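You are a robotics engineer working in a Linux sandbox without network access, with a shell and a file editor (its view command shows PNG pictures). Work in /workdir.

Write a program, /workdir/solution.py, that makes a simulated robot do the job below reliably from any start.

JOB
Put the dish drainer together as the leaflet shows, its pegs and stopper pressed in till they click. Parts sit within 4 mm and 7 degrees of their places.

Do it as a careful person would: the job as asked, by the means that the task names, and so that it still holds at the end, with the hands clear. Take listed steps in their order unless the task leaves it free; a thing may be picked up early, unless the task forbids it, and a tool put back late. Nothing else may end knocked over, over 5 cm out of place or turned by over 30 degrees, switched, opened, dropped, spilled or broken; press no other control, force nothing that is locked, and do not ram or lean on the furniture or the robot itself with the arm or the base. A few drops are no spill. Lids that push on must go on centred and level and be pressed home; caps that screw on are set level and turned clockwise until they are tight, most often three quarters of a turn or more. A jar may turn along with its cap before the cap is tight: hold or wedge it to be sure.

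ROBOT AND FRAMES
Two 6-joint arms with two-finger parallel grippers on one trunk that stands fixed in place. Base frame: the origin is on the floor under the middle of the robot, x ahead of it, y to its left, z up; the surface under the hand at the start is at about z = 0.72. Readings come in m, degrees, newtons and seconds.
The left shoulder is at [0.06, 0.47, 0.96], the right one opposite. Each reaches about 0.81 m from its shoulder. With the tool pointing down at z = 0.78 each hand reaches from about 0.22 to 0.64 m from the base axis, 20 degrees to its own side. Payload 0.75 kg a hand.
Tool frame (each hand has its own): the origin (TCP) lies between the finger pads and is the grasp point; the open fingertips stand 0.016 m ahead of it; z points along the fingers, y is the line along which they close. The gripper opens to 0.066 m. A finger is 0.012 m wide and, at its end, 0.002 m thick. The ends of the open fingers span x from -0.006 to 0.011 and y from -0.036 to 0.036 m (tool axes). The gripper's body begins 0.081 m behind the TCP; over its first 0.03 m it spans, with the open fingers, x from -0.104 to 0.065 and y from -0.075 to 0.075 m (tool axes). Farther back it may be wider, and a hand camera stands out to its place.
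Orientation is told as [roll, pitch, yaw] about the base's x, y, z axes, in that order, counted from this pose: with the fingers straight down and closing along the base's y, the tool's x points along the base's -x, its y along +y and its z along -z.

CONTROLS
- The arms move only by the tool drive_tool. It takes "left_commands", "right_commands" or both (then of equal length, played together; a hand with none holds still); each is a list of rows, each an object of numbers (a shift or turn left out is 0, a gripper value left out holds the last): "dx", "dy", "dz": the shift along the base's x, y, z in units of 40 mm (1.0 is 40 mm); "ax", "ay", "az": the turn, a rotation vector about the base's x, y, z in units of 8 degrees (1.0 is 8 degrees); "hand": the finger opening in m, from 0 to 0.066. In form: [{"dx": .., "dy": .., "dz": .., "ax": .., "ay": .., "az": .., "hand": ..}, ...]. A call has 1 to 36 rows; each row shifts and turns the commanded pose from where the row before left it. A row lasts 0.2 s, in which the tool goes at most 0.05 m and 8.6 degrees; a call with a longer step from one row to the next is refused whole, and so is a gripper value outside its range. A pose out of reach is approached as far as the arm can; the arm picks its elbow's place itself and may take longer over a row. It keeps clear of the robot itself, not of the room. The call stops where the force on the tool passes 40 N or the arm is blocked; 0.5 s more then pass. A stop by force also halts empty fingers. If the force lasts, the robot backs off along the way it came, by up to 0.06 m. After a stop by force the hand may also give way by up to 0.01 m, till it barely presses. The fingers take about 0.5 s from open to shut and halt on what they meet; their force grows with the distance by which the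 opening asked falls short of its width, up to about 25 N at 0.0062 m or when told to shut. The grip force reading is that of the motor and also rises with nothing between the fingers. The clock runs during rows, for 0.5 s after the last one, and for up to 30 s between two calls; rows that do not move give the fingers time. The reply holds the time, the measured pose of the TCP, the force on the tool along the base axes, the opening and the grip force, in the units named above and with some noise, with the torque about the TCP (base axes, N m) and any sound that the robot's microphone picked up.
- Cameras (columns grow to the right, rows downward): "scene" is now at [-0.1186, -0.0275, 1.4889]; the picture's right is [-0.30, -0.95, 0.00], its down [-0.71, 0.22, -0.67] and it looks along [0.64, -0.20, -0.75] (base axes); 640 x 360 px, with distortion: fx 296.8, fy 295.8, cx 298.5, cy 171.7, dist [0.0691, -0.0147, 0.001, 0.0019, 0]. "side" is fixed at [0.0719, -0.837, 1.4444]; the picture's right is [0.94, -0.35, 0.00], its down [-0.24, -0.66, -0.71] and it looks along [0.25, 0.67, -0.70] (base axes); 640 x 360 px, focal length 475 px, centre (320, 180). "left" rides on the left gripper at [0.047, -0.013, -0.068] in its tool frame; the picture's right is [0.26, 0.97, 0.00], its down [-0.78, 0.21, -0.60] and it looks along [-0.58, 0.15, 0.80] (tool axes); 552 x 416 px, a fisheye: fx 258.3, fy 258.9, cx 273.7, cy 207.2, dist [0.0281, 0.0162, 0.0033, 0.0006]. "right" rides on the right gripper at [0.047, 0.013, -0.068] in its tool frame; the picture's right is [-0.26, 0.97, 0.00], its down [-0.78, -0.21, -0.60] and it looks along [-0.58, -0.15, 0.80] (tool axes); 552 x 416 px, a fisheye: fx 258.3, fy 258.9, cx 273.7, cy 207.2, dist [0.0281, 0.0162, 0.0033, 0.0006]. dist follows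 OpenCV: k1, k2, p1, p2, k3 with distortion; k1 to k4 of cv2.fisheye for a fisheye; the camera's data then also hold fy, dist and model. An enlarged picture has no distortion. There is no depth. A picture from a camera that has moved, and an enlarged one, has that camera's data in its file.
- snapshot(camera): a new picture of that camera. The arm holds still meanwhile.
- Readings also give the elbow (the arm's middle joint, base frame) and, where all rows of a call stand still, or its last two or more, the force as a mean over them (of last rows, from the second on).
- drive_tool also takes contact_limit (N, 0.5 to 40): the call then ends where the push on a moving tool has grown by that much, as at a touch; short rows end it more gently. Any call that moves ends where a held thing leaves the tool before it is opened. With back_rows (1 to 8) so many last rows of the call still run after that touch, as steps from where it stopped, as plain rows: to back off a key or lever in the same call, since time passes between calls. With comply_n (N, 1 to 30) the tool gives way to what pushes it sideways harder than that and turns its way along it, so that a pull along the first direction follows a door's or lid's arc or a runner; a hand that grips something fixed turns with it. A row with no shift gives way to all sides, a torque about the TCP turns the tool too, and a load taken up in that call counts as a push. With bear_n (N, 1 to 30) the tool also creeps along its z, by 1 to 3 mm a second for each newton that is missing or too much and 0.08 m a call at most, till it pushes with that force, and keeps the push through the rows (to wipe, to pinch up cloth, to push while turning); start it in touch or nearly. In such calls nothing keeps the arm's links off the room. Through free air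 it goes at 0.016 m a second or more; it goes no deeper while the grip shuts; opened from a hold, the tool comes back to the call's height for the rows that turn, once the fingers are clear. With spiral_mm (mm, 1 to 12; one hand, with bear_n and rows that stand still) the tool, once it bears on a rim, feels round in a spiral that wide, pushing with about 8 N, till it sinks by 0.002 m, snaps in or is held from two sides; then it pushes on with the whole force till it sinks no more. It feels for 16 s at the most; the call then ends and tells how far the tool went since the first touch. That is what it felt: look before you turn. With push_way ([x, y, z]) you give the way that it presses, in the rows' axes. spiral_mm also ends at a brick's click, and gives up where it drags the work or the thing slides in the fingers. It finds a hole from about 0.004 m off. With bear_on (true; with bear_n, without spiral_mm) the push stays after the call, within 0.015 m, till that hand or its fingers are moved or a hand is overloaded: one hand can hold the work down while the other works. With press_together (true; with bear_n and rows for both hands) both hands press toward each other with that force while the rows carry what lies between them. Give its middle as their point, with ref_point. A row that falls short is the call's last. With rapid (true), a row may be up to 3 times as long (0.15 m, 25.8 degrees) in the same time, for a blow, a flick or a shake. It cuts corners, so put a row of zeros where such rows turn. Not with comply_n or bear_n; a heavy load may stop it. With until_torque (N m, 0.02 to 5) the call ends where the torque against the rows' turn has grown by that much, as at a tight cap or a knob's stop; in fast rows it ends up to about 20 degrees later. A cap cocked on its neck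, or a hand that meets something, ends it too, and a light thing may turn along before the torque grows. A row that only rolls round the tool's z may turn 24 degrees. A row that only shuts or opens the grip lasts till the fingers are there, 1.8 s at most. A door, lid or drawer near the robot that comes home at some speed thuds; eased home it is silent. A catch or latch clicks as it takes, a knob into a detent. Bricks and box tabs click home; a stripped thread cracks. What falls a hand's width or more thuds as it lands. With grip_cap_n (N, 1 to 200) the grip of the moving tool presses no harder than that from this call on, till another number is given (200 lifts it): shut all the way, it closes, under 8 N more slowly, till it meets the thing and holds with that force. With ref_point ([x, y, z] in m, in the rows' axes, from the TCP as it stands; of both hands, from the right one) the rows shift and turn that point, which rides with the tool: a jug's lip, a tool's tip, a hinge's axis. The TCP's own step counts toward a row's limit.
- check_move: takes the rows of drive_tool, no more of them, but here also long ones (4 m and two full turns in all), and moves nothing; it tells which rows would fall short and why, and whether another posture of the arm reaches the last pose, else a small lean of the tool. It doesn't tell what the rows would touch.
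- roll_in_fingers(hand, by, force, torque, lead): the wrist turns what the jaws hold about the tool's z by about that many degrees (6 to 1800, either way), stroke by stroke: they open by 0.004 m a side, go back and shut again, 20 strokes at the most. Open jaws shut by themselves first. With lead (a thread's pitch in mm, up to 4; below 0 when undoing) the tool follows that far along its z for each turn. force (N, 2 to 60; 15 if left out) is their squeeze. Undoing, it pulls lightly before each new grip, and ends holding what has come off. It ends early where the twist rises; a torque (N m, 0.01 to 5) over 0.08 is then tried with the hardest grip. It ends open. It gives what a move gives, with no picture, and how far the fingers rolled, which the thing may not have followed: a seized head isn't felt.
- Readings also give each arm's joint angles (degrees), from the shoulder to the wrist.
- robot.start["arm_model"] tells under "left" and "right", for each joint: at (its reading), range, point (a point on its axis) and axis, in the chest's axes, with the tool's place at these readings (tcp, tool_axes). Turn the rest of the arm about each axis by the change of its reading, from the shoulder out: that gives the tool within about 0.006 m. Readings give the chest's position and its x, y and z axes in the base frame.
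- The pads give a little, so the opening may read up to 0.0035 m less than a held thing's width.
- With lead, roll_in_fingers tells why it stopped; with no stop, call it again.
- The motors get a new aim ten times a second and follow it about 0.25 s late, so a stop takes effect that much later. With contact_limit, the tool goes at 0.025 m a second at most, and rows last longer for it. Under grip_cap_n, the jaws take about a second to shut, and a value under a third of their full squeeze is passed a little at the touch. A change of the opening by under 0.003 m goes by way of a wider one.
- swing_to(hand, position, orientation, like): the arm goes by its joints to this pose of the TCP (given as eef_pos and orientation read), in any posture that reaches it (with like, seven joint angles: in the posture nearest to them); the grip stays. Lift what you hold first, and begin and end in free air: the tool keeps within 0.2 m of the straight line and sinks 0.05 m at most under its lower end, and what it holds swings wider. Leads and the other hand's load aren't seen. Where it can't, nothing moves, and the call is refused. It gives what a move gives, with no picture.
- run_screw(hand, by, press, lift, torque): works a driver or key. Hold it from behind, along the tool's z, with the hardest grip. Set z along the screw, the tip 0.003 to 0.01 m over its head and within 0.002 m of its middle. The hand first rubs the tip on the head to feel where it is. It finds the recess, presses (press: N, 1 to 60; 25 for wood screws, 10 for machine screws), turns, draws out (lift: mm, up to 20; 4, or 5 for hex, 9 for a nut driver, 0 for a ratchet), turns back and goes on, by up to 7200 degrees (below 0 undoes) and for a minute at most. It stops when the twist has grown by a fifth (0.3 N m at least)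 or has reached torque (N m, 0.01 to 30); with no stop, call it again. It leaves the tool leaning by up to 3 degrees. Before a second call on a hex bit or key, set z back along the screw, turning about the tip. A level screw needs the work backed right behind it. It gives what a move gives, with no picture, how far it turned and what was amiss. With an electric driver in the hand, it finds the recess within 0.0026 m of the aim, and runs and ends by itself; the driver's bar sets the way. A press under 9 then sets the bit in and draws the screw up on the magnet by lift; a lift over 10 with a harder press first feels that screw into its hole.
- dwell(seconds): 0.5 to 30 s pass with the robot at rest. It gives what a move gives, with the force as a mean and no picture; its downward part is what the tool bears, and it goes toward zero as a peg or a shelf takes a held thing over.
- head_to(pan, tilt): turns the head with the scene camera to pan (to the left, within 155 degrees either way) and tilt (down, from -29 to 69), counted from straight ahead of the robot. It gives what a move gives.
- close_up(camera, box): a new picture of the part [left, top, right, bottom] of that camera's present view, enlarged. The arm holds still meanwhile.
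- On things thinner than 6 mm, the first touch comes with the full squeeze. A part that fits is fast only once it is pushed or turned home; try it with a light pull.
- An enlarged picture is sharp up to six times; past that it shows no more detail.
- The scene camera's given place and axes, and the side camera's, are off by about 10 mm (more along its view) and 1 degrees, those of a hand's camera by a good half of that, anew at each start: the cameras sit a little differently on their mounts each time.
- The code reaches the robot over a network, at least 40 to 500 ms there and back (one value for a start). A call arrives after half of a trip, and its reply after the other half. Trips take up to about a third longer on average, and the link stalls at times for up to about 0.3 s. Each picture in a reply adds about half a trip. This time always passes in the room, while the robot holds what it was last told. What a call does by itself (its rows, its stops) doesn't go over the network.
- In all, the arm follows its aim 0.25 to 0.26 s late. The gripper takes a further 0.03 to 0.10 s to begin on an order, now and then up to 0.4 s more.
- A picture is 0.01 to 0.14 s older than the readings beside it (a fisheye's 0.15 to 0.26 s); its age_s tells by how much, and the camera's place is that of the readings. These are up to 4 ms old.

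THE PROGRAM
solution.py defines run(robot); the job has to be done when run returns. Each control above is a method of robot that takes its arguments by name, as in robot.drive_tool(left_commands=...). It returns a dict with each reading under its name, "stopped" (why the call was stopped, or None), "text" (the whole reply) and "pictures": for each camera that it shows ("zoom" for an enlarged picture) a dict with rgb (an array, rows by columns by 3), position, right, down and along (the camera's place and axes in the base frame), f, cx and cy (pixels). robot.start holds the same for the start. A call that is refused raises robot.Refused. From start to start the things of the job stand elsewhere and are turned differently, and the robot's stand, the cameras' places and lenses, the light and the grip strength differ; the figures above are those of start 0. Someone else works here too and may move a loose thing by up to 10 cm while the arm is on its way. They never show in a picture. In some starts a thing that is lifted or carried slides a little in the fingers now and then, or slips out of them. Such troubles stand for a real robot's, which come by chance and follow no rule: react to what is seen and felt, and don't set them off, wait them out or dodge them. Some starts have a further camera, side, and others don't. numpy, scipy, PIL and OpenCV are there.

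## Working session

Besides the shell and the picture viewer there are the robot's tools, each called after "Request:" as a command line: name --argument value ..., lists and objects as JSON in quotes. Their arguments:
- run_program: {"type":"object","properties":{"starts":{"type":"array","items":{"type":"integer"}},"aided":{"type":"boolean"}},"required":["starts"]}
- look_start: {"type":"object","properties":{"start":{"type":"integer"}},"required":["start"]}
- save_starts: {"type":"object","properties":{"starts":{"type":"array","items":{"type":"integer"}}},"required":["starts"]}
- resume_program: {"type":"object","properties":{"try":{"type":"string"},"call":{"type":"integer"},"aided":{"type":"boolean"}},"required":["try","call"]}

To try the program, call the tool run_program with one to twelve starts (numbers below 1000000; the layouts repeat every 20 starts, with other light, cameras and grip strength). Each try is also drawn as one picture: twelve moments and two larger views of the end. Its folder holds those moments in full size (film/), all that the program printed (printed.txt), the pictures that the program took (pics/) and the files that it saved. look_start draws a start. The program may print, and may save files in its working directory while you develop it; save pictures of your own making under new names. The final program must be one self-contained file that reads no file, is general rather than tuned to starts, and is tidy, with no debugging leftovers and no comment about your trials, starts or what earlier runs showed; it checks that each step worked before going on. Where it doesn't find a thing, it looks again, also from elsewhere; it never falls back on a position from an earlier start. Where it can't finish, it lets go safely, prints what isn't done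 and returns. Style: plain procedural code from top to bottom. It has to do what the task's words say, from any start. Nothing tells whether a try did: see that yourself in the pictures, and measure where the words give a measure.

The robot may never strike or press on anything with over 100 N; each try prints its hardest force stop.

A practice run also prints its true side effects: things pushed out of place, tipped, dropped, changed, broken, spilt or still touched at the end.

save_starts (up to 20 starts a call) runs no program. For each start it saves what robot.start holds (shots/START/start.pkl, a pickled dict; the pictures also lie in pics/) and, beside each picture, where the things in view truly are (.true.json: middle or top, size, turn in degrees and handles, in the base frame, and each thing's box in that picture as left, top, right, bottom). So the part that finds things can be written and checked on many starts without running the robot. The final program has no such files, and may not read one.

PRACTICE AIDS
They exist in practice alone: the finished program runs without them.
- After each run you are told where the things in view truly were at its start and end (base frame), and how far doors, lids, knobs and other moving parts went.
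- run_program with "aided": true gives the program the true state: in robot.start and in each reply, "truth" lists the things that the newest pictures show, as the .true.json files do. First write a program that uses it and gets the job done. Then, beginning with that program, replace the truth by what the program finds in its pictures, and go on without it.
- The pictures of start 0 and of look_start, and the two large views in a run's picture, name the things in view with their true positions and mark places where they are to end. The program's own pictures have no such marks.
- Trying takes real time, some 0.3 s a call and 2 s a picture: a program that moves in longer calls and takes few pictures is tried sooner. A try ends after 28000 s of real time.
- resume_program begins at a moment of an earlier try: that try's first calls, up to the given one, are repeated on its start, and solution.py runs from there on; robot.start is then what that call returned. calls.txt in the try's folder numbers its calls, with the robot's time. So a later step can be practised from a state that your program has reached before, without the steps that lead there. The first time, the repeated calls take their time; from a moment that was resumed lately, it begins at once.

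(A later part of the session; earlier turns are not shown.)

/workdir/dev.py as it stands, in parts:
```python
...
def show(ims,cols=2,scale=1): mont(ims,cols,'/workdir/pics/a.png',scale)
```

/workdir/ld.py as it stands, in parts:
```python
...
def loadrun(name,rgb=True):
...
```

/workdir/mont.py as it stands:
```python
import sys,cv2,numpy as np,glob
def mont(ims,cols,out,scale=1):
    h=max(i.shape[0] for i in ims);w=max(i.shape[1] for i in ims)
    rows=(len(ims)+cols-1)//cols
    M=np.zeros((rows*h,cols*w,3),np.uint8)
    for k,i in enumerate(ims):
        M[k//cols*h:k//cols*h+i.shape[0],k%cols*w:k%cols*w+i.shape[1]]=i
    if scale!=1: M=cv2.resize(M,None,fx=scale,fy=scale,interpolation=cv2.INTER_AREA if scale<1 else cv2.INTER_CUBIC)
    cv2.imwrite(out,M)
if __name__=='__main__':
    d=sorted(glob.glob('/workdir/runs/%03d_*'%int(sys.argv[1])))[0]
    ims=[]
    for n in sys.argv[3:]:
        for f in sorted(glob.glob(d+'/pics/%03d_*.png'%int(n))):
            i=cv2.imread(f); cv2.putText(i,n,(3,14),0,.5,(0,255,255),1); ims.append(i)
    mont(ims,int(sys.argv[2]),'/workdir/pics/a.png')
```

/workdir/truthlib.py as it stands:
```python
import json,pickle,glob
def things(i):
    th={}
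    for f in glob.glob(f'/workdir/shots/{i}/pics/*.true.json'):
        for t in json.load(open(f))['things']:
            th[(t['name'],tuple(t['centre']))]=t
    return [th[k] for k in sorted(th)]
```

```bash
cd /workdir && cat src/d_vision.py && cat dev.py ld.py kin.py
```

```text
# ---------------------------------------------------------------- fitting shapes to pictures

def camera_pose(pic):
    u, _, v = np.linalg.svd(np.array([pic['right'], pic['down'], pic['along']], float).T)
    return pose(pic['position'], u @ v)


def project(pic, P):
    """Pixels of points given in the camera's frame."""
    x, y, z = P[..., 0], P[..., 1], P[..., 2]
    if pic.get('model') == 'fisheye':
        k = pic['dist']
        r = np.hypot(x, y) + 1e-12
        t = np.arctan2(r, z)
        s = t * (1 + t ** 2 * (k[0] + t ** 2 * (k[1] + t ** 2 * (k[2] + t ** 2 * k[3])))) / r
        a, b = x * s, y * s
    else:
        z = np.maximum(z, 1e-3)
        a, b = x / z, y / z
        if pic.get('dist') is not None:
            k1, k2, p1, p2, k3 = pic['dist']
            r = np.minimum(a * a + b * b, 3.0)
            s = 1 + r * (k1 + r * (k2 + r * k3))
            a, b = (a * s + 2 * p1 * a * b + p2 * (r + 2 * a * a),
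                    b * s + p1 * (r + 2 * b * b) + 2 * p2 * a * b)
    return np.stack([pic['f'] * a + pic['cx'] - .5, pic.get('fy', pic['f']) * b + pic['cy'] - .5], -1)


def in_picture(pic, uv, margin=4):
    height, width = pic['rgb'].shape[:2]
    inside = ((uv > margin) & (uv < np.array([width, height]) - 1 - margin)).all(-1)
    if pic.get('model') == 'fisheye':
        inside &= np.linalg.norm(uv - [pic['cx'], pic['cy']], axis=-1) < 1.08 * pic['f']
    return inside


def hues(rgb):
    """Brightness, and how teal and how yellow, along the last axis."""
    r, g, b = rgb[..., 0], rgb[..., 1], rgb[..., 2]
    total = r + g + b + 25
    return total, (g + b - 2 * r) / total, (r + g - 2 * b) / total


def smoothed(pic):
    if 'smooth' not in pic:
        pic['smooth'] = cv2.GaussianBlur(np.asarray(pic['rgb'], np.float32), (0, 0), .7)
    return pic['smooth']


def visible_samples(pic, camera, things, k, most):
    """The edge samples of things[k] that this picture should show."""
    body, T = things[k]
    rows = body['edges']
    eye = apply(inv(T), camera[:3, 3])
    view = unit(eye - rows[:, :3])
    a, b = (rows[:, 6:9] * view).sum(1), (rows[:, 9:12] * view).sum(1)
    is_mark = (rows[:, 6:9] == rows[:, 9:12]).all(1)
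    keep = np.where(is_mark, a > .15, a * b < 0) & (abs((rows[:, 3:6] * view).sum(1)) < .997)
    rows, is_mark = rows[keep], is_mark[keep]
    keep = in_picture(pic, project(pic, apply(inv(camera) @ T, rows[:, :3])))
    rows, is_mark = rows[keep], is_mark[keep]
    if len(rows) > 2 * most:
        keep = np.linspace(0, len(rows) - 1, 2 * most).astype(int)
        rows, is_mark = rows[keep], is_mark[keep]
    rows = rows[~blocked(body, eye, rows[:, :3], np.where(is_mark, .999, 1e3), -.25 * MM)]
    for j, (other, U) in enumerate(things):
        if j != k and len(rows):
            to_other = inv(U) @ T
            rows = rows[~blocked(other, apply(to_other, eye), apply(to_other, rows[:, :3]), .995,
                                 other.get('slack', .3 * MM))]
    return rows[np.linspace(0, len(rows) - 1, min(len(rows), most)).astype(int)]


def edge_terms(pics, scene, x, wanted, most):
    """For each picture and wanted thing: pixels, normals and the pixels' derivatives by x."""
    steps = [scene(x)] + [scene(x + 1e-3 * e) for e in np.eye(len(x))]
    cameras, things = steps[0]
    terms = []
    for i, pic in enumerate(pics):
        for k in wanted:
            rows = visible_samples(pic, cameras[i], things, k, most)
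            if len(rows) < 3:
                continue
            views = np.array([inv(c[i]) @ t[k][1] for c, t in steps])
            all_uv = project(pic, rows[:, :3] @ views[:, :3, :3].transpose(0, 2, 1) + views[:, None, :3, 3])
            uv = all_uv[0]
            tangent = unit(project(pic, apply(views[0], rows[:, :3] + 1e-4 * rows[:, 3:6])) - uv)
            side = project(pic, apply(views[0], rows[:, :3] + 1e-4 * rows[:, 12:15])) - uv
            normal = tangent[:, ::-1] * [1, -1]
            normal *= np.where((normal * side).sum(1) < 0, -1, 1)[:, None]
            depth = np.linalg.norm(apply(views[0], rows[:, :3]), axis=1)
            terms.append(dict(pic=pic, view=i, thing=k, uv=uv, normal=normal, rows=rows,
                              kind=rows[:, 15].astype(int), scale=pic['f'] / depth,
                              J=((all_uv[1:] - uv) / 1e-3).transpose(1, 2, 0)))
    return terms


def edge_offsets(term, radius):
    """For each sample, the way to the best edge along its normal, and that edge's strength."""
    uv, normal, kind = term['uv'], term['normal'], term['kind'][:, None]
    half = int(np.ceil(radius.max())) + 3
    d = np.arange(-half, half + 1)
    line = uv[:, None] + d[:, None] * normal[:, None]
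    profile = 0
    for along in (-1.5, 0, 1.5):
        at = (line + along * (normal[:, ::-1] * [1, -1])[:, None]).astype(np.float32)
        profile = profile + cv2.remap(smoothed(term['pic']), at, None, cv2.INTER_LINEAR,
                                      borderMode=cv2.BORDER_REPLICATE) / 3
    total, teal, yellow = hues(profile)
    change = (profile[:, 3:-1] - profile[:, 1:-3]) / 2
    size = np.linalg.norm(change, axis=2) * 3 ** .5
    size = np.where(kind == LIGHT, np.maximum(change.sum(2), 0), size)
    teal, yellow = teal[:, 4:] - teal[:, :-4], yellow[:, 4:] - yellow[:, :-4]
    gate = np.select([kind == TEAL, kind == WOOD, kind == GREY], [teal / .25, yellow / .06, -yellow / .06], 1)
    contrast = size / total[:, 2:-2]
    strength = (contrast / (contrast + .02) * np.clip(gate, 0, 1))[:, 1:-1]
    before, here, after = size[:, :-2], size[:, 1:-1], size[:, 2:]
    offset = d[3:-3] + np.clip((before - after) / (2 * (before - 2 * here + after) - 1e-9), -.5, .5)
    merit = strength * np.exp(-(offset / radius[:, None]) ** 2) * ((here > before) & (here >= after))
    merit *= abs(offset) <= radius[:, None]
    best = np.arange(len(uv)), merit.argmax(1)
    return offset[best], np.where(merit[best] > 0, strength[best], 0)


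def edge_maps(pic, kind, shrink):
    """Edge strength of one kind for twelve directions of the normal, in a smaller picture."""
    key = 'maps', kind, shrink
    if key not in pic:
        fine = max(1, shrink // 2)
        image = cv2.resize(smoothed(pic), None, fx=1 / fine, fy=1 / fine, interpolation=cv2.INTER_AREA)
        total, teal, yellow = hues(image)
        layers = {LIGHT: [np.log(total)], TEAL: [teal * .4], WOOD: [yellow], GREY: [-yellow],
                  PLAIN: [np.log(total), yellow]}[kind]
        slopes = [(cv2.Sobel(v, -1, 1, 0) / 8, cv2.Sobel(v, -1, 0, 1) / 8) for v in layers]
        size = (int(np.ceil(pic['rgb'].shape[1] / shrink)), int(np.ceil(pic['rgb'].shape[0] / shrink)))
        maps = []
        for a in np.arange(12) * np.pi / 6:
            c, s = np.float32(np.cos(a)), np.float32(np.sin(a))
            across = [gx * c + gy * s for gx, gy in slopes]
            across = sum(map(abs, across)) if kind == PLAIN else across[0]
            across = np.maximum(across - 1.2 * sum(abs(gy * c - gx * s) for gx, gy in slopes) - .002, 0)
            small = cv2.resize(across / (across + .02), size, interpolation=cv2.INTER_AREA)
            maps.append(np.sqrt(cv2.GaussianBlur(small, (0, 0), .7)))
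        maps = np.array(maps)
        maps[:, [0, -1]] = maps[:, :, [0, -1]] = maps.mean()
        pic[key] = maps
    return pic[key]


def map_scores(pic, kind, normal, uv, shrink):
    """Edge strength at the pixels uv, whose last but one axis runs over the samples."""
    score = np.zeros(uv.shape[:-1], np.float32)
    direction = np.round(np.arctan2(normal[..., 1], normal[..., 0]) * 6 / np.pi).astype(int) % 12
    for k in np.unique(kind):
        maps, chosen = edge_maps(pic, k, shrink), kind == k
        column = np.clip(((uv[..., chosen, 0] + .5) / shrink).astype(int), 0, maps.shape[2] - 1)
        row = np.clip(((uv[..., chosen, 1] + .5) / shrink).astype(int), 0, maps.shape[1] - 1)
        score[..., chosen] = maps[direction[..., chosen], row, column]
    return score


def rough_search(pics, scene, x, wanted):
    """A random search over x, from coarse to fine, for the best overall match of edges."""
    terms = edge_terms(pics, scene, x, wanted, 130)
    if not terms:
        return x
    motion = np.concatenate([np.einsum('nk,nkd->nd', t['normal'], t['J']) for t in terms])
    strengths, axes = np.linalg.eigh(motion.T @ motion / len(motion))
    pixels = np.sqrt(np.maximum(strengths, 1e-9))
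    shrink = int(2 ** np.clip(np.round(np.log2(pixels.max() / 3)), 1, 4))
    crowd = RNG.normal(size=(1500, len(x))) * 1.1 * (pixels > .4 * shrink) @ axes.T
    crowd[0] = 0
    while True:
        for narrow in (1.0, .6, .4):
            score = sum(map_scores(t['pic'], t['kind'], t['normal'],
                                   t['uv'] + (crowd @ t['J'].reshape(-1, len(x)).T).reshape(len(crowd), -1, 2),
                                   shrink).sum(1) for t in terms) / len(motion)
            best = crowd[np.argsort(.002 * ((x + crowd) ** 2).sum(1) - score)[:30]]
            step = np.minimum(narrow * shrink * .7 / pixels, .5 * narrow)
            crowd = np.r_[best, np.repeat(best, 10, 0) + RNG.normal(size=(300, len(x))) * step @ axes.T]
        if shrink <= 2:
            return x + best[0]
        shrink //= 2


def fit(pics, scene, root, wanted, rough=True, start=None):
    """Fits the unknowns of scene(x) -> (camera poses, things) to the pictures.

    root is the square root of their covariance beforehand. Gives x, its new root, and for each
    wanted thing how many of its samples lie on an edge and how many were looked at."""
    def scaled(z):
        return scene(root @ z)

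    z = np.zeros(root.shape[1]) if start is None else np.linalg.lstsq(root, start, rcond=None)[0]
    if rough:
        z = rough_search(pics, scaled, z, wanted)
    information = np.eye(len(z))
    for radius in (6, 4, 2.5, 2):
        terms = edge_terms(pics, scaled, z, wanted, 350)
        if not terms:
            break
        for t in terms:
            t['noise'] = np.hypot(.35, .1 * MM * t['scale'])
            t['offset'], t['strength'] = edge_offsets(t, radius * t['noise'] / .45)
        A = np.concatenate([np.einsum('nk,nkd->nd', t['normal'], t['J']) for t in terms])
        offset, strength, noise = (np.concatenate([t[k] for t in terms]) for k in ('offset', 'strength', 'noise'))
        step = np.zeros(len(z))
        for width in (2.0, 1.4, 1.0, .7):
            miss = (offset - A @ step) / noise
            weight = .15 * strength ** 2 / noise ** 2 / (1 + (miss / (width * radius)) ** 2) ** 2
            information = A.T @ (A * weight[:, None]) + np.eye(len(z))
            step = np.linalg.solve(information, A.T @ (weight * offset) - z)
        z = z + step
        for t in terms:
            t['miss'] = t['offset'] - np.einsum('nk,nkd->nd', t['normal'], t['J']) @ step
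            t['good'] = (abs(t['miss']) < 2.2 * t['noise']) & (t['strength'] > .25)
    good = {k: sum(int(t['good'].sum()) for t in terms if t['thing'] == k) for k in wanted}
    seen = {k: sum(len(t['good']) for t in terms if t['thing'] == k) for k in wanted}
    return dict(x=root @ z, root=root @ np.linalg.cholesky(np.linalg.inv(information)), odd=np.linalg.norm(z),
                good=good, seen=seen, share={k: good[k] / max(seen[k], 1) for k in wanted}, terms=terms)
import glob,sys,time
import numpy as np
np.set_printoptions(precision=2,suppress=True,linewidth=200)
from ld import *
import truthlib
def use(*names):
    g=sys._getframe(1).f_globals
    for n in names:
        f=glob.glob(f'/workdir/src/{n}_*.py')[0]; exec(compile(open(f).read(),f,'exec'),g)
def draw(pic,terms,s=1):
    im=cv2.resize(np.ascontiguousarray(pic['rgb'][:,:,::-1]),None,fx=s,fy=s,interpolation=cv2.INTER_CUBIC)
    for t in terms:
        if t['pic'] is pic:
            for i,u in enumerate(t['uv']):
                g=t['good'][i] if 'good' in t else True
                if 'miss' in t: u=u+t['normal'][i]*(t['offset'][i]-t['miss'][i])
                cv2.circle(im,tuple(np.round(((u+.5)*s-.5)*4).astype(int).tolist()),3,(0,255,0) if g else (0,0,255),-1,cv2.LINE_AA,2)
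    return im
def show(ims,cols=2,scale=1): mont(ims,cols,'/workdir/pics/a.png',scale)
import glob,json,pickle,cv2,numpy as np,os
from mont import mont
def loadrun(name,rgb=True):
    d=glob.glob('/workdir/runs/'+name+'*')[0]
    L=pickle.load(open(d+'/log.pkl','rb'))
    fs=[f for f in sorted(glob.glob(d+'/pics/*.png'),key=lambda f:int(os.path.basename(f).split('_')[0])) if not os.path.basename(f).startswith('000')]
    out=[];k=0;last={}
    for i,(n,kw,r) in enumerate(L):
        last.update(r)
        for cam,c in r['pictures'].items():
            c=dict(c);c['file']=fs[k];k+=1
            if rgb:c['rgb']=cv2.imread(c['file'])[:,:,::-1].copy()
            c['cam']=kw['camera'];c['zoom']=cam=='zoom';c['read']=dict(last);c['call']=i+1
            out.append(c)
    return out,L
import numpy as np,pickle
from scipy.spatial.transform import Rotation as Rot
R0=np.diag([-1.,1,-1])
def ori(o): return Rot.from_euler('xyz',o,degrees=True).as_matrix()@R0
def pose(R,p):
    T=np.eye(4);T[:3,:3]=R;T[:3,3]=p;return T
def rv(v): return Rot.from_rotvec(v).as_matrix()
def fk_model(m,q7):
    T=np.eye(4)
    for a,p,ax,q in zip(m['at'],m['point'],m['axis'],q7):
        ax=np.array(ax)
        if not ax.any(): continue
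        R=rv(ax/np.linalg.norm(ax)*np.radians(q-a)); T=T@pose(R,np.array(p)-R@p)
    return pose(np.eye(3),[0,0,.96])@T@pose(np.array(m['tool_axes']).T,m['tcp'])
SH={'left':np.array([.06,.47,.96]),'right':np.array([.06,-.47,.96])}
def Rz(a):c,s=np.cos(a),np.sin(a);return np.array([[c,-s,0],[s,c,0],[0,0,1.]])
def Ry(a):c,s=np.cos(a),np.sin(a);return np.array([[c,0,s],[0,1.,0],[-s,0,c]])
def Rx(a):c,s=np.cos(a),np.sin(a);return np.array([[1.,0,0],[0,c,-s],[0,s,c]])
LU=np.hypot(.0595,.3);AU=np.arctan2(.0595,.3)
def chain(h,q):
    R=Rz(q[0]);p=SH[h];P=[p,p];A=[R[:,2],R[:,1]]
    R=R@Ry(q[1]);p=p+R@[.0595,0,.3];P+=[p];A+=[R[:,1]]
    R=R@Ry(q[2]);p=p+R@[0,0,.3];P+=[p];A+=[R[:,2]]
    R=R@Rz(q[3]);P+=[p];A+=[R[:,1]]
    R=R@Ry(q[4]);P+=[p];A+=[R[:,2]]
    R=R@Rz(q[5])
    return pose(R,p+R[:,2]*.1998),np.array(P),np.array(A)
def fk(h,q): return chain(h,q)[0]
def jac(h,q):
    T,P,A=chain(h,q); return np.vstack([np.cross(A,T[:3,3]-P).T,A.T])
def ik(h,T,near=None):
    w=T[:3,3]-T[:3,2]*.1998-SH[h];d=np.linalg.norm(w)
    c=(d*d-LU*LU-.09)/(2*LU*.3)
    if abs(c)>1: return None
    b=np.arccos(c);q1=np.arctan2(w[1],w[0])
    q2=np.arctan2(np.hypot(w[0],w[1]),w[2])-np.arctan2(.3*np.sin(b),LU+.3*c)-AU
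    q3=b+AU
    M=(Rz(q1)@Ry(q2+q3)).T@T[:3,:3]
    return np.array([q1,q2,q3,np.arctan2(M[1,2],M[0,2]),np.arccos(np.clip(M[2,2],-1,1)),np.arctan2(M[2,1],-M[2,0])])
def qread(h,r):
    q=np.radians(np.delete(r[h+'_joint angles'],2))
    return q*([-1,1,1,-1,1,-1] if h=='left' else 1)
def tread(h,r): return pose(ori(r[h+'_orientation']),r[h+'_eef_pos'])
```

```bash
cd /workdir && cat explib.py viscore.py explib2.py mont.py truthlib.py && sed -n '/^def main/,$p' solution.py && ls runs runs/004_start0/pics | head -60
```

```text
import numpy as np, pickle
from scipy.spatial.transform import Rotation as Rot
R0=np.diag([-1.,1,-1])
def ori(o): return Rot.from_euler('xyz',o,degrees=True).as_matrix()@R0
LOG=[]; st={}; RB=[]
def strip(r):
    d={k:v for k,v in r.items() if k!='pictures'}
    d['pictures']={c:{a:b for a,b in p.items() if a!='rgb'} for c,p in r.get('pictures',{}).items()}
    return d
def call(name,**kw):
    r=getattr(RB[0],name)(**kw)
    LOG.append((name,kw,strip(r)))
    st.update(r)
    return r
def go(h,p,o,**kw):
    p0=np.array(st[h+'_eef_pos']);Rc=ori(st[h+'_orientation'])
    d=np.array(p)-p0; w=Rot.from_matrix(ori(o)@Rc.T).as_rotvec(degrees=True)
    n=int(max(np.linalg.norm(d)/.03,np.linalg.norm(w)/7))+1
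    row=dict(zip(('dx','dy','dz','ax','ay','az'),map(float,np.r_[d/.04/n,w/8/n])))
    r=call('drive_tool',**{h+'_commands':[row]*n},**kw)
    print(len(LOG),'go',h,p,o,'->',r[h+'_eef_pos'],r[h+'_orientation'],r[h+'_contact_force'],r['clock'],r['stopped'])
    return r
def look(h,boxes=()):
    call('snapshot',camera=h)
    for b in boxes: call('close_up',camera=h,box=b)
def run(robot):
    RB[:]=[robot]; st.update(robot.start)
    try: main()
    finally: pickle.dump(LOG,open('log.pkl','wb'))
def campose(c):
    R=np.array([c['right'],c['down'],c['along']],float).T
    u,_,v=np.linalg.svd(R);return pose(u@v,c['position'])
def inv(T): return pose(T[:3,:3].T,-T[:3,:3].T@T[:3,3])
def app(T,P): return np.asarray(P)@T[:3,:3].T+T[:3,3]
def proj(c,Pc):
    x,y,z=Pc[...,0],Pc[...,1],Pc[...,2]
    if c.get('model')=='fisheye':
        r=np.hypot(x,y)+1e-12;t=np.arctan2(r,z);k=c['dist'];t2=t*t
        s=t*(1+t2*(k[0]+t2*(k[1]+t2*(k[2]+t2*k[3]))))/r;a,b=x*s,y*s
    else:
        z=np.maximum(z,1e-3);a,b=x/z,y/z
        if 'dist' in c:
            k1,k2,p1,p2,k3=c['dist'];r=a*a+b*b;s=1+r*(k1+r*(k2+r*k3))
            a,b=a*s+2*p1*a*b+p2*(r+2*a*a),b*s+p1*(r+2*b*b)+2*p2*a*b
    return np.stack([c['f']*a+c['cx'],c.get('fy',c['f'])*b+c['cy']],-1)
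CMD={};Q={}
def rows_to(h,qs):
    rows=[]
    for q in qs:
        T=fk(h,q);C=CMD[h]
        v=np.r_[(T[:3,3]-C[:3,3])/.04,Rot.from_matrix(T[:3,:3]@C[:3,:3].T).as_rotvec(degrees=True)/8]
        rows.append(dict(zip(('dx','dy','dz','ax','ay','az'),map(float,v))));CMD[h]=T
    return rows
def ik2(h,T):
    q=ik(h,T)
    if q is None: return None
    if abs(q[3])>np.pi/2:
        q[3]-=np.pi*np.sign(q[3]);q[4]*=-1;q[5]-=np.pi*np.sign(q[5])
    return q
def jmove(tg,n=None,extra=0,hand=None):
    if n is None:
        n=1
        for h in tg:
            while True:
                Ts=[fk(h,Q[h]+(tg[h]-Q[h])*i/n) for i in range(n+1)]
                if max(max(np.linalg.norm(a[:3,3]-b[:3,3])/.04,Rot.from_matrix(a[:3,:3]@b[:3,:3].T).magnitude()/.13) for a,b in zip(Ts,Ts[1:]))<1 and np.abs(tg[h]-Q[h]).max()/n<.14: break
                n+=1
    kw={h+'_commands':rows_to(h,[Q[h]+(tg[h]-Q[h])*(i+1)/n for i in range(n)])+[{} for _ in range(extra)] for h in tg}
    if hand is not None:
        for v in kw.values(): v[0]['hand']=hand
    Q.update(tg)
    for i in range(0,n+extra,36): r=call('drive_tool',**{k:v[i:i+36] for k,v in kw.items()})
    for h in tg:
        e=np.degrees(qread(h,r)-Q[h])
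        if np.abs(e).max()>4 or r['stopped']: print(len(LOG),'OFF',h,np.degrees(Q[h]).round(),e.round(1),r['stopped'])
    return r
def park():
    for h,sg in (('left',1),('right',-1)):
        r=call('swing_to',hand=h,position=[.33,sg*.6,1.05],orientation=[0,0,0])
        CMD[h]=pose(R0,[.33,sg*.6,1.05]);Q[h]=ik(h,CMD[h])
def aim(h,p,az,tilt,spin):
    return pose(Rz(az)@Ry(-tilt)@Rz(spin)@R0,p)
def zoomat(cam,P,half):
    c=PIC[cam];T=campose(c);u=proj(c,app(inv(T),P));H,W=c['rgb'].shape[:2]
    hw=half*c['f']/np.linalg.norm(P-T[:3,3]);hh=hw*H/W
    u=np.clip(u,[hw,hh],[W-hw,H-hh])
    return call('close_up',camera=cam,box=[int(u[0]-hw),int(u[1]-hh),int(u[0]+hw),int(u[1]+hh)])
PIC={}
def snap(cam):
    PIC[cam]=call('snapshot',camera=cam)['pictures'][cam]
import sys,cv2,numpy as np,glob
def mont(ims,cols,out,scale=1):
    h=max(i.shape[0] for i in ims);w=max(i.shape[1] for i in ims)
    rows=(len(ims)+cols-1)//cols
    M=np.zeros((rows*h,cols*w,3),np.uint8)
    for k,i in enumerate(ims):
        M[k//cols*h:k//cols*h+i.shape[0],k%cols*w:k%cols*w+i.shape[1]]=i
    if scale!=1: M=cv2.resize(M,None,fx=scale,fy=scale,interpolation=cv2.INTER_AREA if scale<1 else cv2.INTER_CUBIC)
    cv2.imwrite(out,M)
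if __name__=='__main__':
    d=sorted(glob.glob('/workdir/runs/%03d_*'%int(sys.argv[1])))[0]
    ims=[]
    for n in sys.argv[3:]:
        for f in sorted(glob.glob(d+'/pics/%03d_*.png'%int(n))):
            i=cv2.imread(f); cv2.putText(i,n,(3,14),0,.5,(0,255,255),1); ims.append(i)
    mont(ims,int(sys.argv[2]),'/workdir/pics/a.png')
import json,pickle,glob
def things(i):
    th={}
    for f in glob.glob(f'/workdir/shots/{i}/pics/*.true.json'):
        for t in json.load(open(f))['things']:
            th[(t['name'],tuple(t['centre']))]=t
    return [th[k] for k in sorted(th)]
def main():
    rng=np.random.default_rng(int(st['right_eef_pos'][0]*1e4))
    B=np.array([t['centre'] for t in st['truth'] if t['name']=='drainer base'][0])
    park()
    call('head_to',pan=-3,tilt=50);snap('scene')
    zoomat('scene',B,.22)
    for y in (.28,0,-.3):
        for x in (-.16,.03): zoomat('scene',B+[x,y,.02],.2)
    zoomat('scene',B+[.2,0,.12],.3)
    P={h:Q[h] for h in Q}
    for h,sg in (('right',-1),('left',1)):
        k=0
        while k<12:
            p=B+[rng.uniform(-.14,-.01),rng.uniform(-.14,.14),rng.uniform(.13,.22)]
            d=p-SH[h];T=aim(h,p,np.arctan2(d[1],d[0])+rng.uniform(-.9,.9),rng.uniform(-.1,.9),rng.uniform(-.5,.5))
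            q=ik2(h,T)
            if q is None or q[2]<.6 or abs(q[4])<.2: continue
            E=app(T,[.047,0,-.068]);a=T[:3,:3]@[-.4,0,.92];hit=E+a*(B[2]-E[2])/a[2]
            if abs(hit[0]-B[0])>.11 or abs(hit[1]-B[1])>.15: continue
            k+=1;jmove({h:q},extra=1)
            snap(h);call('close_up',camera=h,box=[126,20,426,260])
            if k in (4,9):
                for i in range(5):
                    jmove({h:q+np.radians(rng.choice([-1,1],6)*[1,1.5,1.5,2,2,2])},n=4,extra=1);call('close_up',camera=h,box=[126,20,426,260])
        jmove({h:P[h]})
    h='right'
    for w in (.066,.04,.02,.0):
        call('drive_tool',right_commands=[{'hand':w}]*3,left_commands=[{'hand':w}]*3);snap('right');snap('left')
        call('close_up',camera='right',box=[126,80,426,330]);call('close_up',camera='left',box=[126,80,426,330])
    for sp in (0,np.pi/2,np.pi*.95):
        T=aim(h,[.3,-.12,1.08],0,-.55,0);T[:3,:3]=T[:3,:3]@Rz(sp)
        q=ik(h,T);jmove({h:q},hand=.066);zoomat('scene',app(T,[0,0,-.09]),.25)
runs:
002_start3
003_start3
004_start0
005_start12
006_start0
006_start1
006_start3

runs/004_start0/pics:
000_left.json
000_left.png
000_right.json
000_right.png
000_scene.json
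000_scene.png
000_side.json
000_side.png
005_scene.json
005_scene.png
006_zoom.json
006_zoom.png
007_zoom.json
007_zoom.png
008_zoom.json
008_zoom.png
009_zoom.json
009_zoom.png
010_zoom.json
010_zoom.png
013_right.json
013_right.png
014_zoom.json
014_zoom.png
016_right.json
016_right.png
017_zoom.json
017_zoom.png
019_right.json
019_right.png
020_zoom.json
020_zoom.png
022_zoom.json
022_zoom.png
024_right.json
024_right.png
025_zoom.json
025_zoom.png
073_right.json
073_right.png
074_zoom.json
074_zoom.png
078_right.json
078_right.png
079_zoom.json
079_zoom.png
082_right.json
082_right.png
083_zoom.json
083_zoom.png
```

View /workdir/start0/pics/000_side.png

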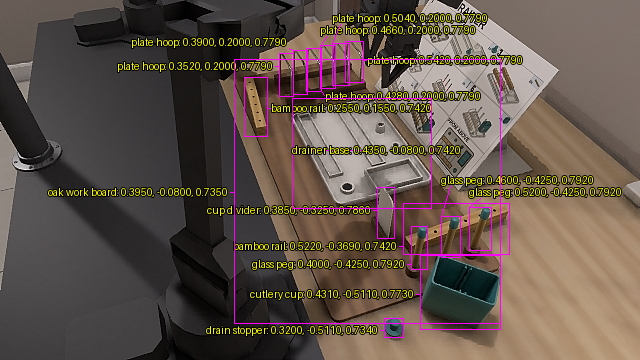

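```bash
cd /workdir && cat > t.py <<'E'
from dev import *
P,L=loadrun('006_start0')
show([p['rgb'][:,:,::-1] for p in P[1:9]],2)
for p in P[:9]: print(p['rgb'].shape,p['f'],p['cx'],p['cy'])
for t in truthlib.things(0): print(t)
E
python t.py
```

```text
(360, 640, 3) 296.8 298.5 171.7
(358, 640, 3) 1345.0 257.6 103.2
(358, 640, 3) 1350.6 699.2 -113.5
(358, 640, 3) 1496.6 703.9 134.8
(358, 640, 3) 1320.2 234.7 -80.9
(358, 640, 3) 1490.2 253.2 155.0
(358, 640, 3) 1441.3 -295.9 -81.5
(358, 640, 3) 1588.8 -252.8 174.9
(358, 640, 3) 1037.4 284.4 371.3
{'name': 'bamboo rail', 'centre': [0.255, 0.155, 0.742], 'size': [0.22, 0.024, 0.024], 'yaw': -96.0, 'tilt': 0, 'foot_top_z': [0.73, 0.754], 'box': [244, -7, 417, 72]}
{'name': 'bamboo rail', 'centre': [0.522, -0.369, 0.742], 'size': [0.22, 0.024, 0.024], 'yaw': 3.0, 'tilt': 0, 'foot_top_z': [0.73, 0.754], 'box': [-9, 100, 41, 175]}
{'name': 'cup divider', 'centre': [0.385, -0.325, 0.786], 'size': [0.049, 0.003, 0.112], 'yaw': -90.0, 'tilt': 0, 'foot_top_z': [0.73, 0.842], 'box': [-33, 88, 37, 121]}
{'name': 'cutlery cup', 'centre': [0.431, -0.511, 0.773], 'size': [0.056, 0.1, 0.095], 'yaw': 48.0, 'tilt': 6, 'foot_top_z': [0.72, 0.826], 'box': [-37, 86, -10, 149]}
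{'name': 'drain stopper', 'centre': [0.32, -0.511, 0.734], 'size': [0.031, 0.031, 0.029], 'yaw': -139.0, 'tilt': 0, 'foot_top_z': [0.72, 0.749]}
{'name': 'drainer base', 'centre': [0.435, -0.08, 0.742], 'size': [0.32, 0.22, 0.025], 'yaw': -90.0, 'tilt': 0, 'foot_top_z': [0.73, 0.755], 'box': [38, 25, 264, 208]}
{'name': 'glass peg', 'centre': [0.4, -0.425, 0.792], 'size': [0.014, 0.014, 0.124], 'yaw': -90.0, 'tilt': 0, 'foot_top_z': [0.73, 0.854], 'box': [-33, 103, -13, 117]}
{'name': 'glass peg', 'centre': [0.46, -0.425, 0.792], 'size': [0.014, 0.014, 0.124], 'yaw': -90.0, 'tilt': 0, 'foot_top_z': [0.73, 0.854], 'box': [-38, 133, -4, 158]}
{'name': 'glass peg', 'centre': [0.52, -0.425, 0.792], 'size': [0.014, 0.014, 0.124], 'yaw': -90.0, 'tilt': 0, 'foot_top_z': [0.73, 0.854]}
{'name': 'oak work board', 'centre': [0.395, -0.08, 0.735], 'size': [0.78, 0.33, 0.03], 'yaw': -90.0, 'tilt': 0, 'foot_top_z': [0.72, 0.75], 'box': [-40, -51, 447, 227]}
{'name': 'plate hoop', 'centre': [0.352, 0.2, 0.779], 'size': [0.106, 0.005, 0.098], 'yaw': -90.0, 'tilt': 2, 'foot_top_z': [0.73, 0.828], 'box': [312, 97, 401, 136]}
{'name': 'plate hoop', 'centre': [0.39, 0.2, 0.779], 'size': [0.106, 0.005, 0.098], 'yaw': -90.0, 'tilt': 2, 'foot_top_z': [0.73, 0.828], 'box': [306, 124, 390, 165]}
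{'name': 'plate hoop', 'centre': [0.428, 0.2, 0.779], 'size': [0.106, 0.005, 0.098], 'yaw': -90.0, 'tilt': 2, 'foot_top_z': [0.73, 0.828], 'box': [299, 149, 379, 188]}
{'name': 'plate hoop', 'centre': [0.466, 0.2, 0.779], 'size': [0.106, 0.005, 0.098], 'yaw': -90.0, 'tilt': 2, 'foot_top_z': [0.73, 0.828], 'box': [295, 173, 357, 215]}
{'name': 'plate hoop', 'centre': [0.504, 0.2, 0.779], 'size': [0.106, 0.005, 0.098], 'yaw': -90.0, 'tilt': 2, 'foot_top_z': [0.73, 0.828], 'box': [288, 194, 360, 237]}
{'name': 'plate hoop', 'centre': [0.542, 0.2, 0.779], 'size': [0.106, 0.005, 0.098], 'yaw': -90.0, 'tilt': 2, 'foot_top_z': [0.73, 0.828], 'box': [283, 213, 351, 256]}
```

View /workdir/pics/a.png

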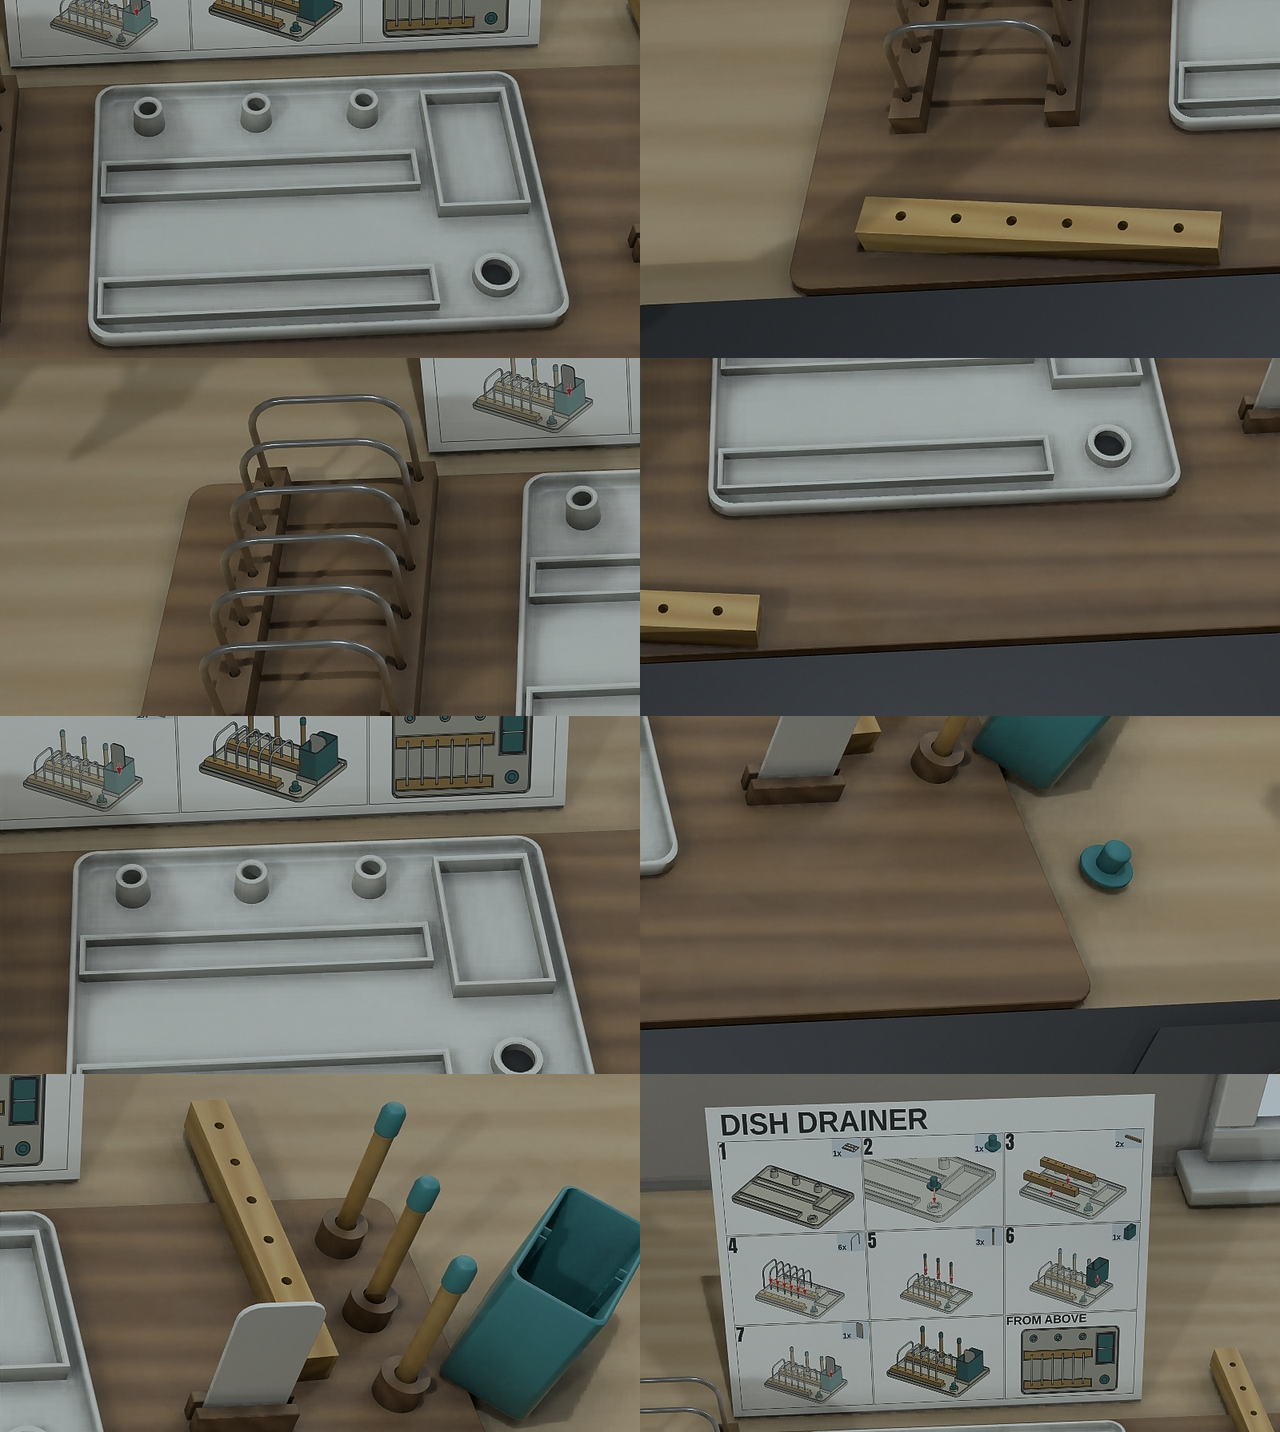

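```bash
cd /workdir && python mont.py 4 3 20 22 25 74 79 83 && cat ba_base.py | head -60
```

```text
from dev import *
use('a','b','d')
names='cxn cxf cy cw cl ct cz rx ry rw rl rt rz dx dy dro dri dz sx sy sp sro sri sz'.split()
p0=np.array([-80,20,40,25,221,3.3,11, 33,-117,101,57.5,3.3,15, -74,-116,15,10.5,13, 75,40,80,10.5,7,25.])
def edges(p):
    d=dict(zip(names,p*MM));E=[]
    def ring(loop,n,inside):
        a=loop;b=np.roll(loop,-1,0)
        for i in range(len(a)):
            m=n[i%len(n)];t=(np.arange(m)[:,None]+.5)/m;T=unit(b[i]-a[i])
            E.append(np.c_[a[i]+t*(b[i]-a[i]),np.tile(np.r_[T,EZ,EZ,np.cross(EZ,T)*(1 if inside else -1),0],(m,1))])
    for cx in (d['cxn'],d['cxf']):
        ring(rounded(d['cw'],d['cl'],0,d['cz'],(cx,d['cy'])),(8,30),False)
        ring(rounded(d['cw']+2*d['ct'],d['cl']+2*d['ct'],0,d['cz'],(cx,d['cy'])),(8,30),True)
    ring(rounded(d['rw'],d['rl'],0,d['rz'],(d['rx'],d['ry'])),(20,12),False)
    ring(rounded(d['rw']+2*d['rt'],d['rl']+2*d['rt'],0,d['rz'],(d['rx'],d['ry'])),(20,12),True)
    ring(circle(d['dro'],d['dz'],(d['dx'],d['dy'])),(1,),True);ring(circle(d['dri'],d['dz'],(d['dx'],d['dy'])),(1,),False)
    for k in (-1,0,1):
        c=(d['sx'],d['sy']+k*d['sp'])
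        ring(circle(d['sro'],d['sz'],c,24),(1,),True);ring(circle(d['sri'],d['sz'],c,24),(1,),False)
    return np.vstack(E)
def model(p):
    m=shape([box((0,0,-.01),(.2,.3,.001))],[edges(p)]);m['edges']=np.c_[m['edges'],np.arange(len(m['edges']))];return m
if __name__=='__main__':
    views=[]
    for run,B in (('004',(.435,-.08)),('006_start0',(.435,-.08)),('006_start1',(.485,.02)),('006_start3',(.535,.07))):
        P,L=loadrun(run);TB=pose([*B,.73]);M=model(p0)
        for i,c in enumerate(P):
            if not c['zoom'] or (run=='004' and i>14) or (run!='004' and (i>76 or i in(2,3,4,6,7,8))): continue
            C=camera_pose(c)
            root=spread([.012]*3,[.02]*3) if c['cam']=='scene' else spread([.008]*3,[.04]*3)
            t=time.time()
            f=fit([c],lambda x:([nudged(C,x)],[(M,TB)]),root,[0])
            print(run,i,c['cam'],f['x'][:3]*1e3,f['x'][3:]/DEG,f['good'],f['seen'],round(time.time()-t,2))
            for k in list(c):
                if isinstance(k,tuple) or k=='smooth': del c[k]
            if f['share'][0]>.35 and f['good'][0]>60: views.append((c,inv(TB)@nudged(C,f['x'])))
    pickle.dump(views,open('views.pkl','wb'))
```

View /workdir/pics/a.png

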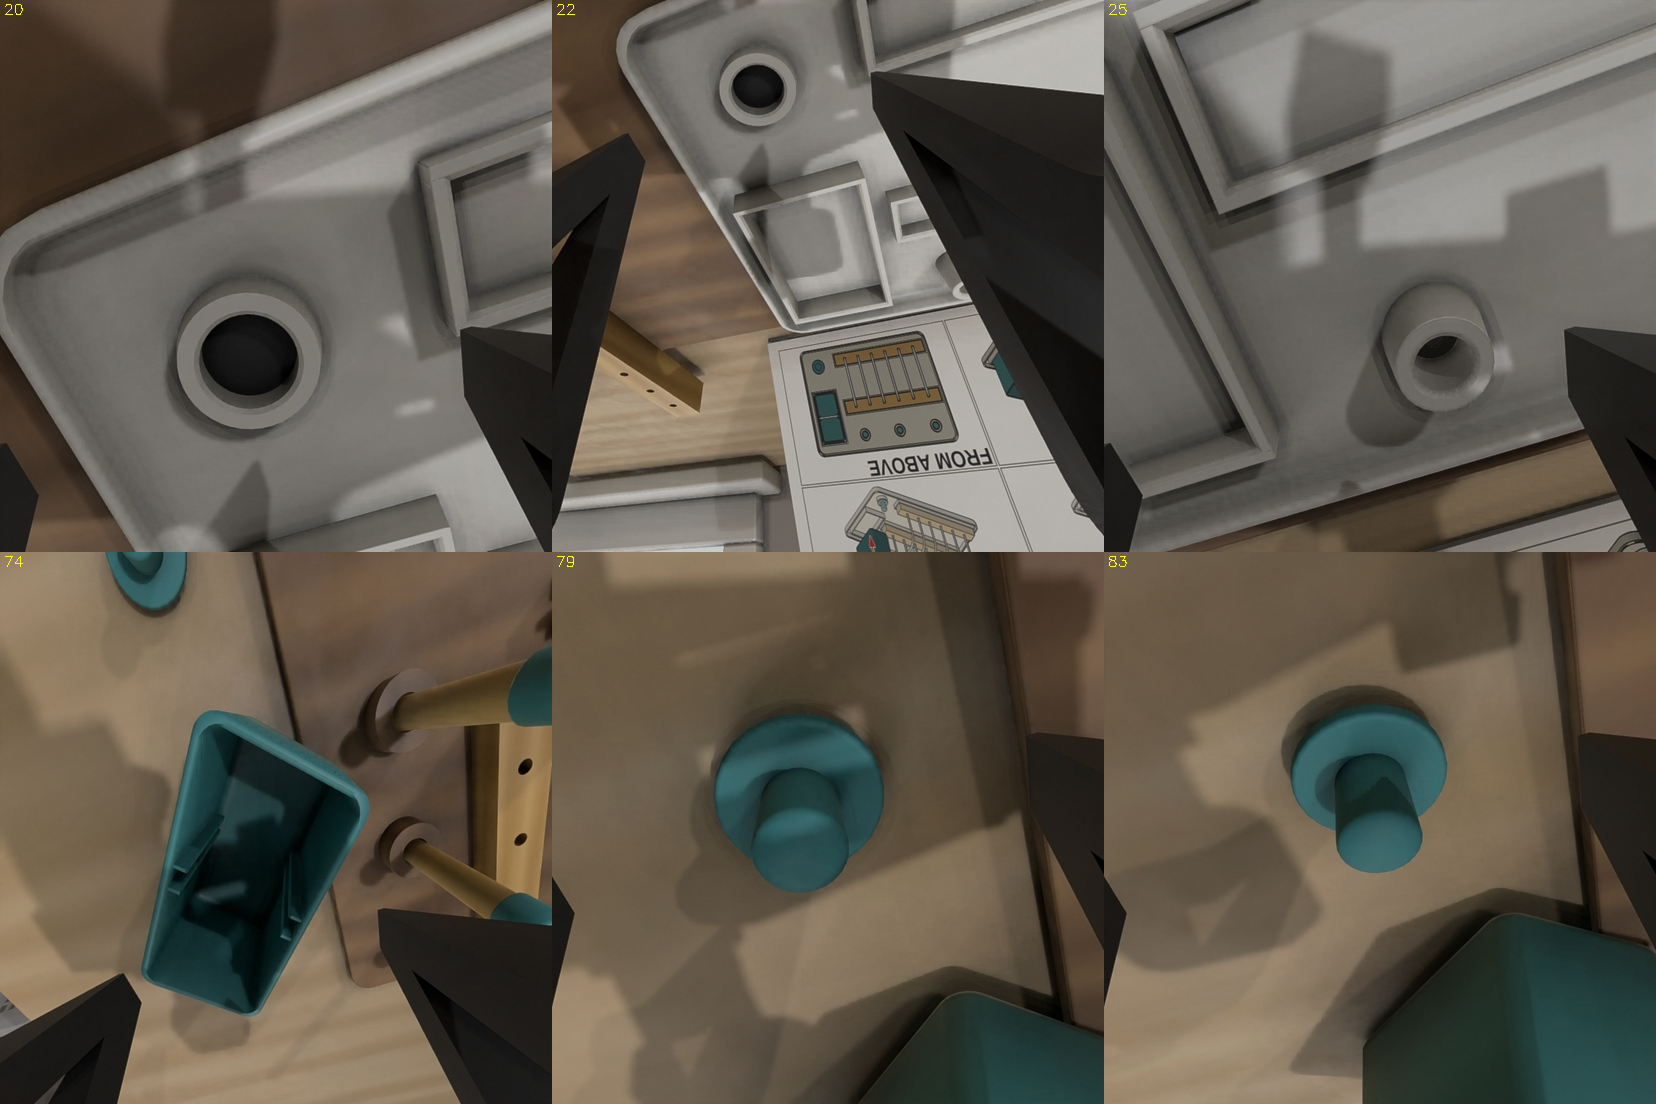

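```bash
cd /workdir && cat > t.py <<'E'
from dev import *
ims=[]
for i in range(20):
    im=cv2.imread(f'shots/{i}/pics/000_side.png')[0:360,130:590]
    cv2.putText(im,str(i),(3,20),0,.7,(0,255,255),2);ims.append(im)
show(ims,5,.8)
E
python t.py
```

```text
(no output)
```

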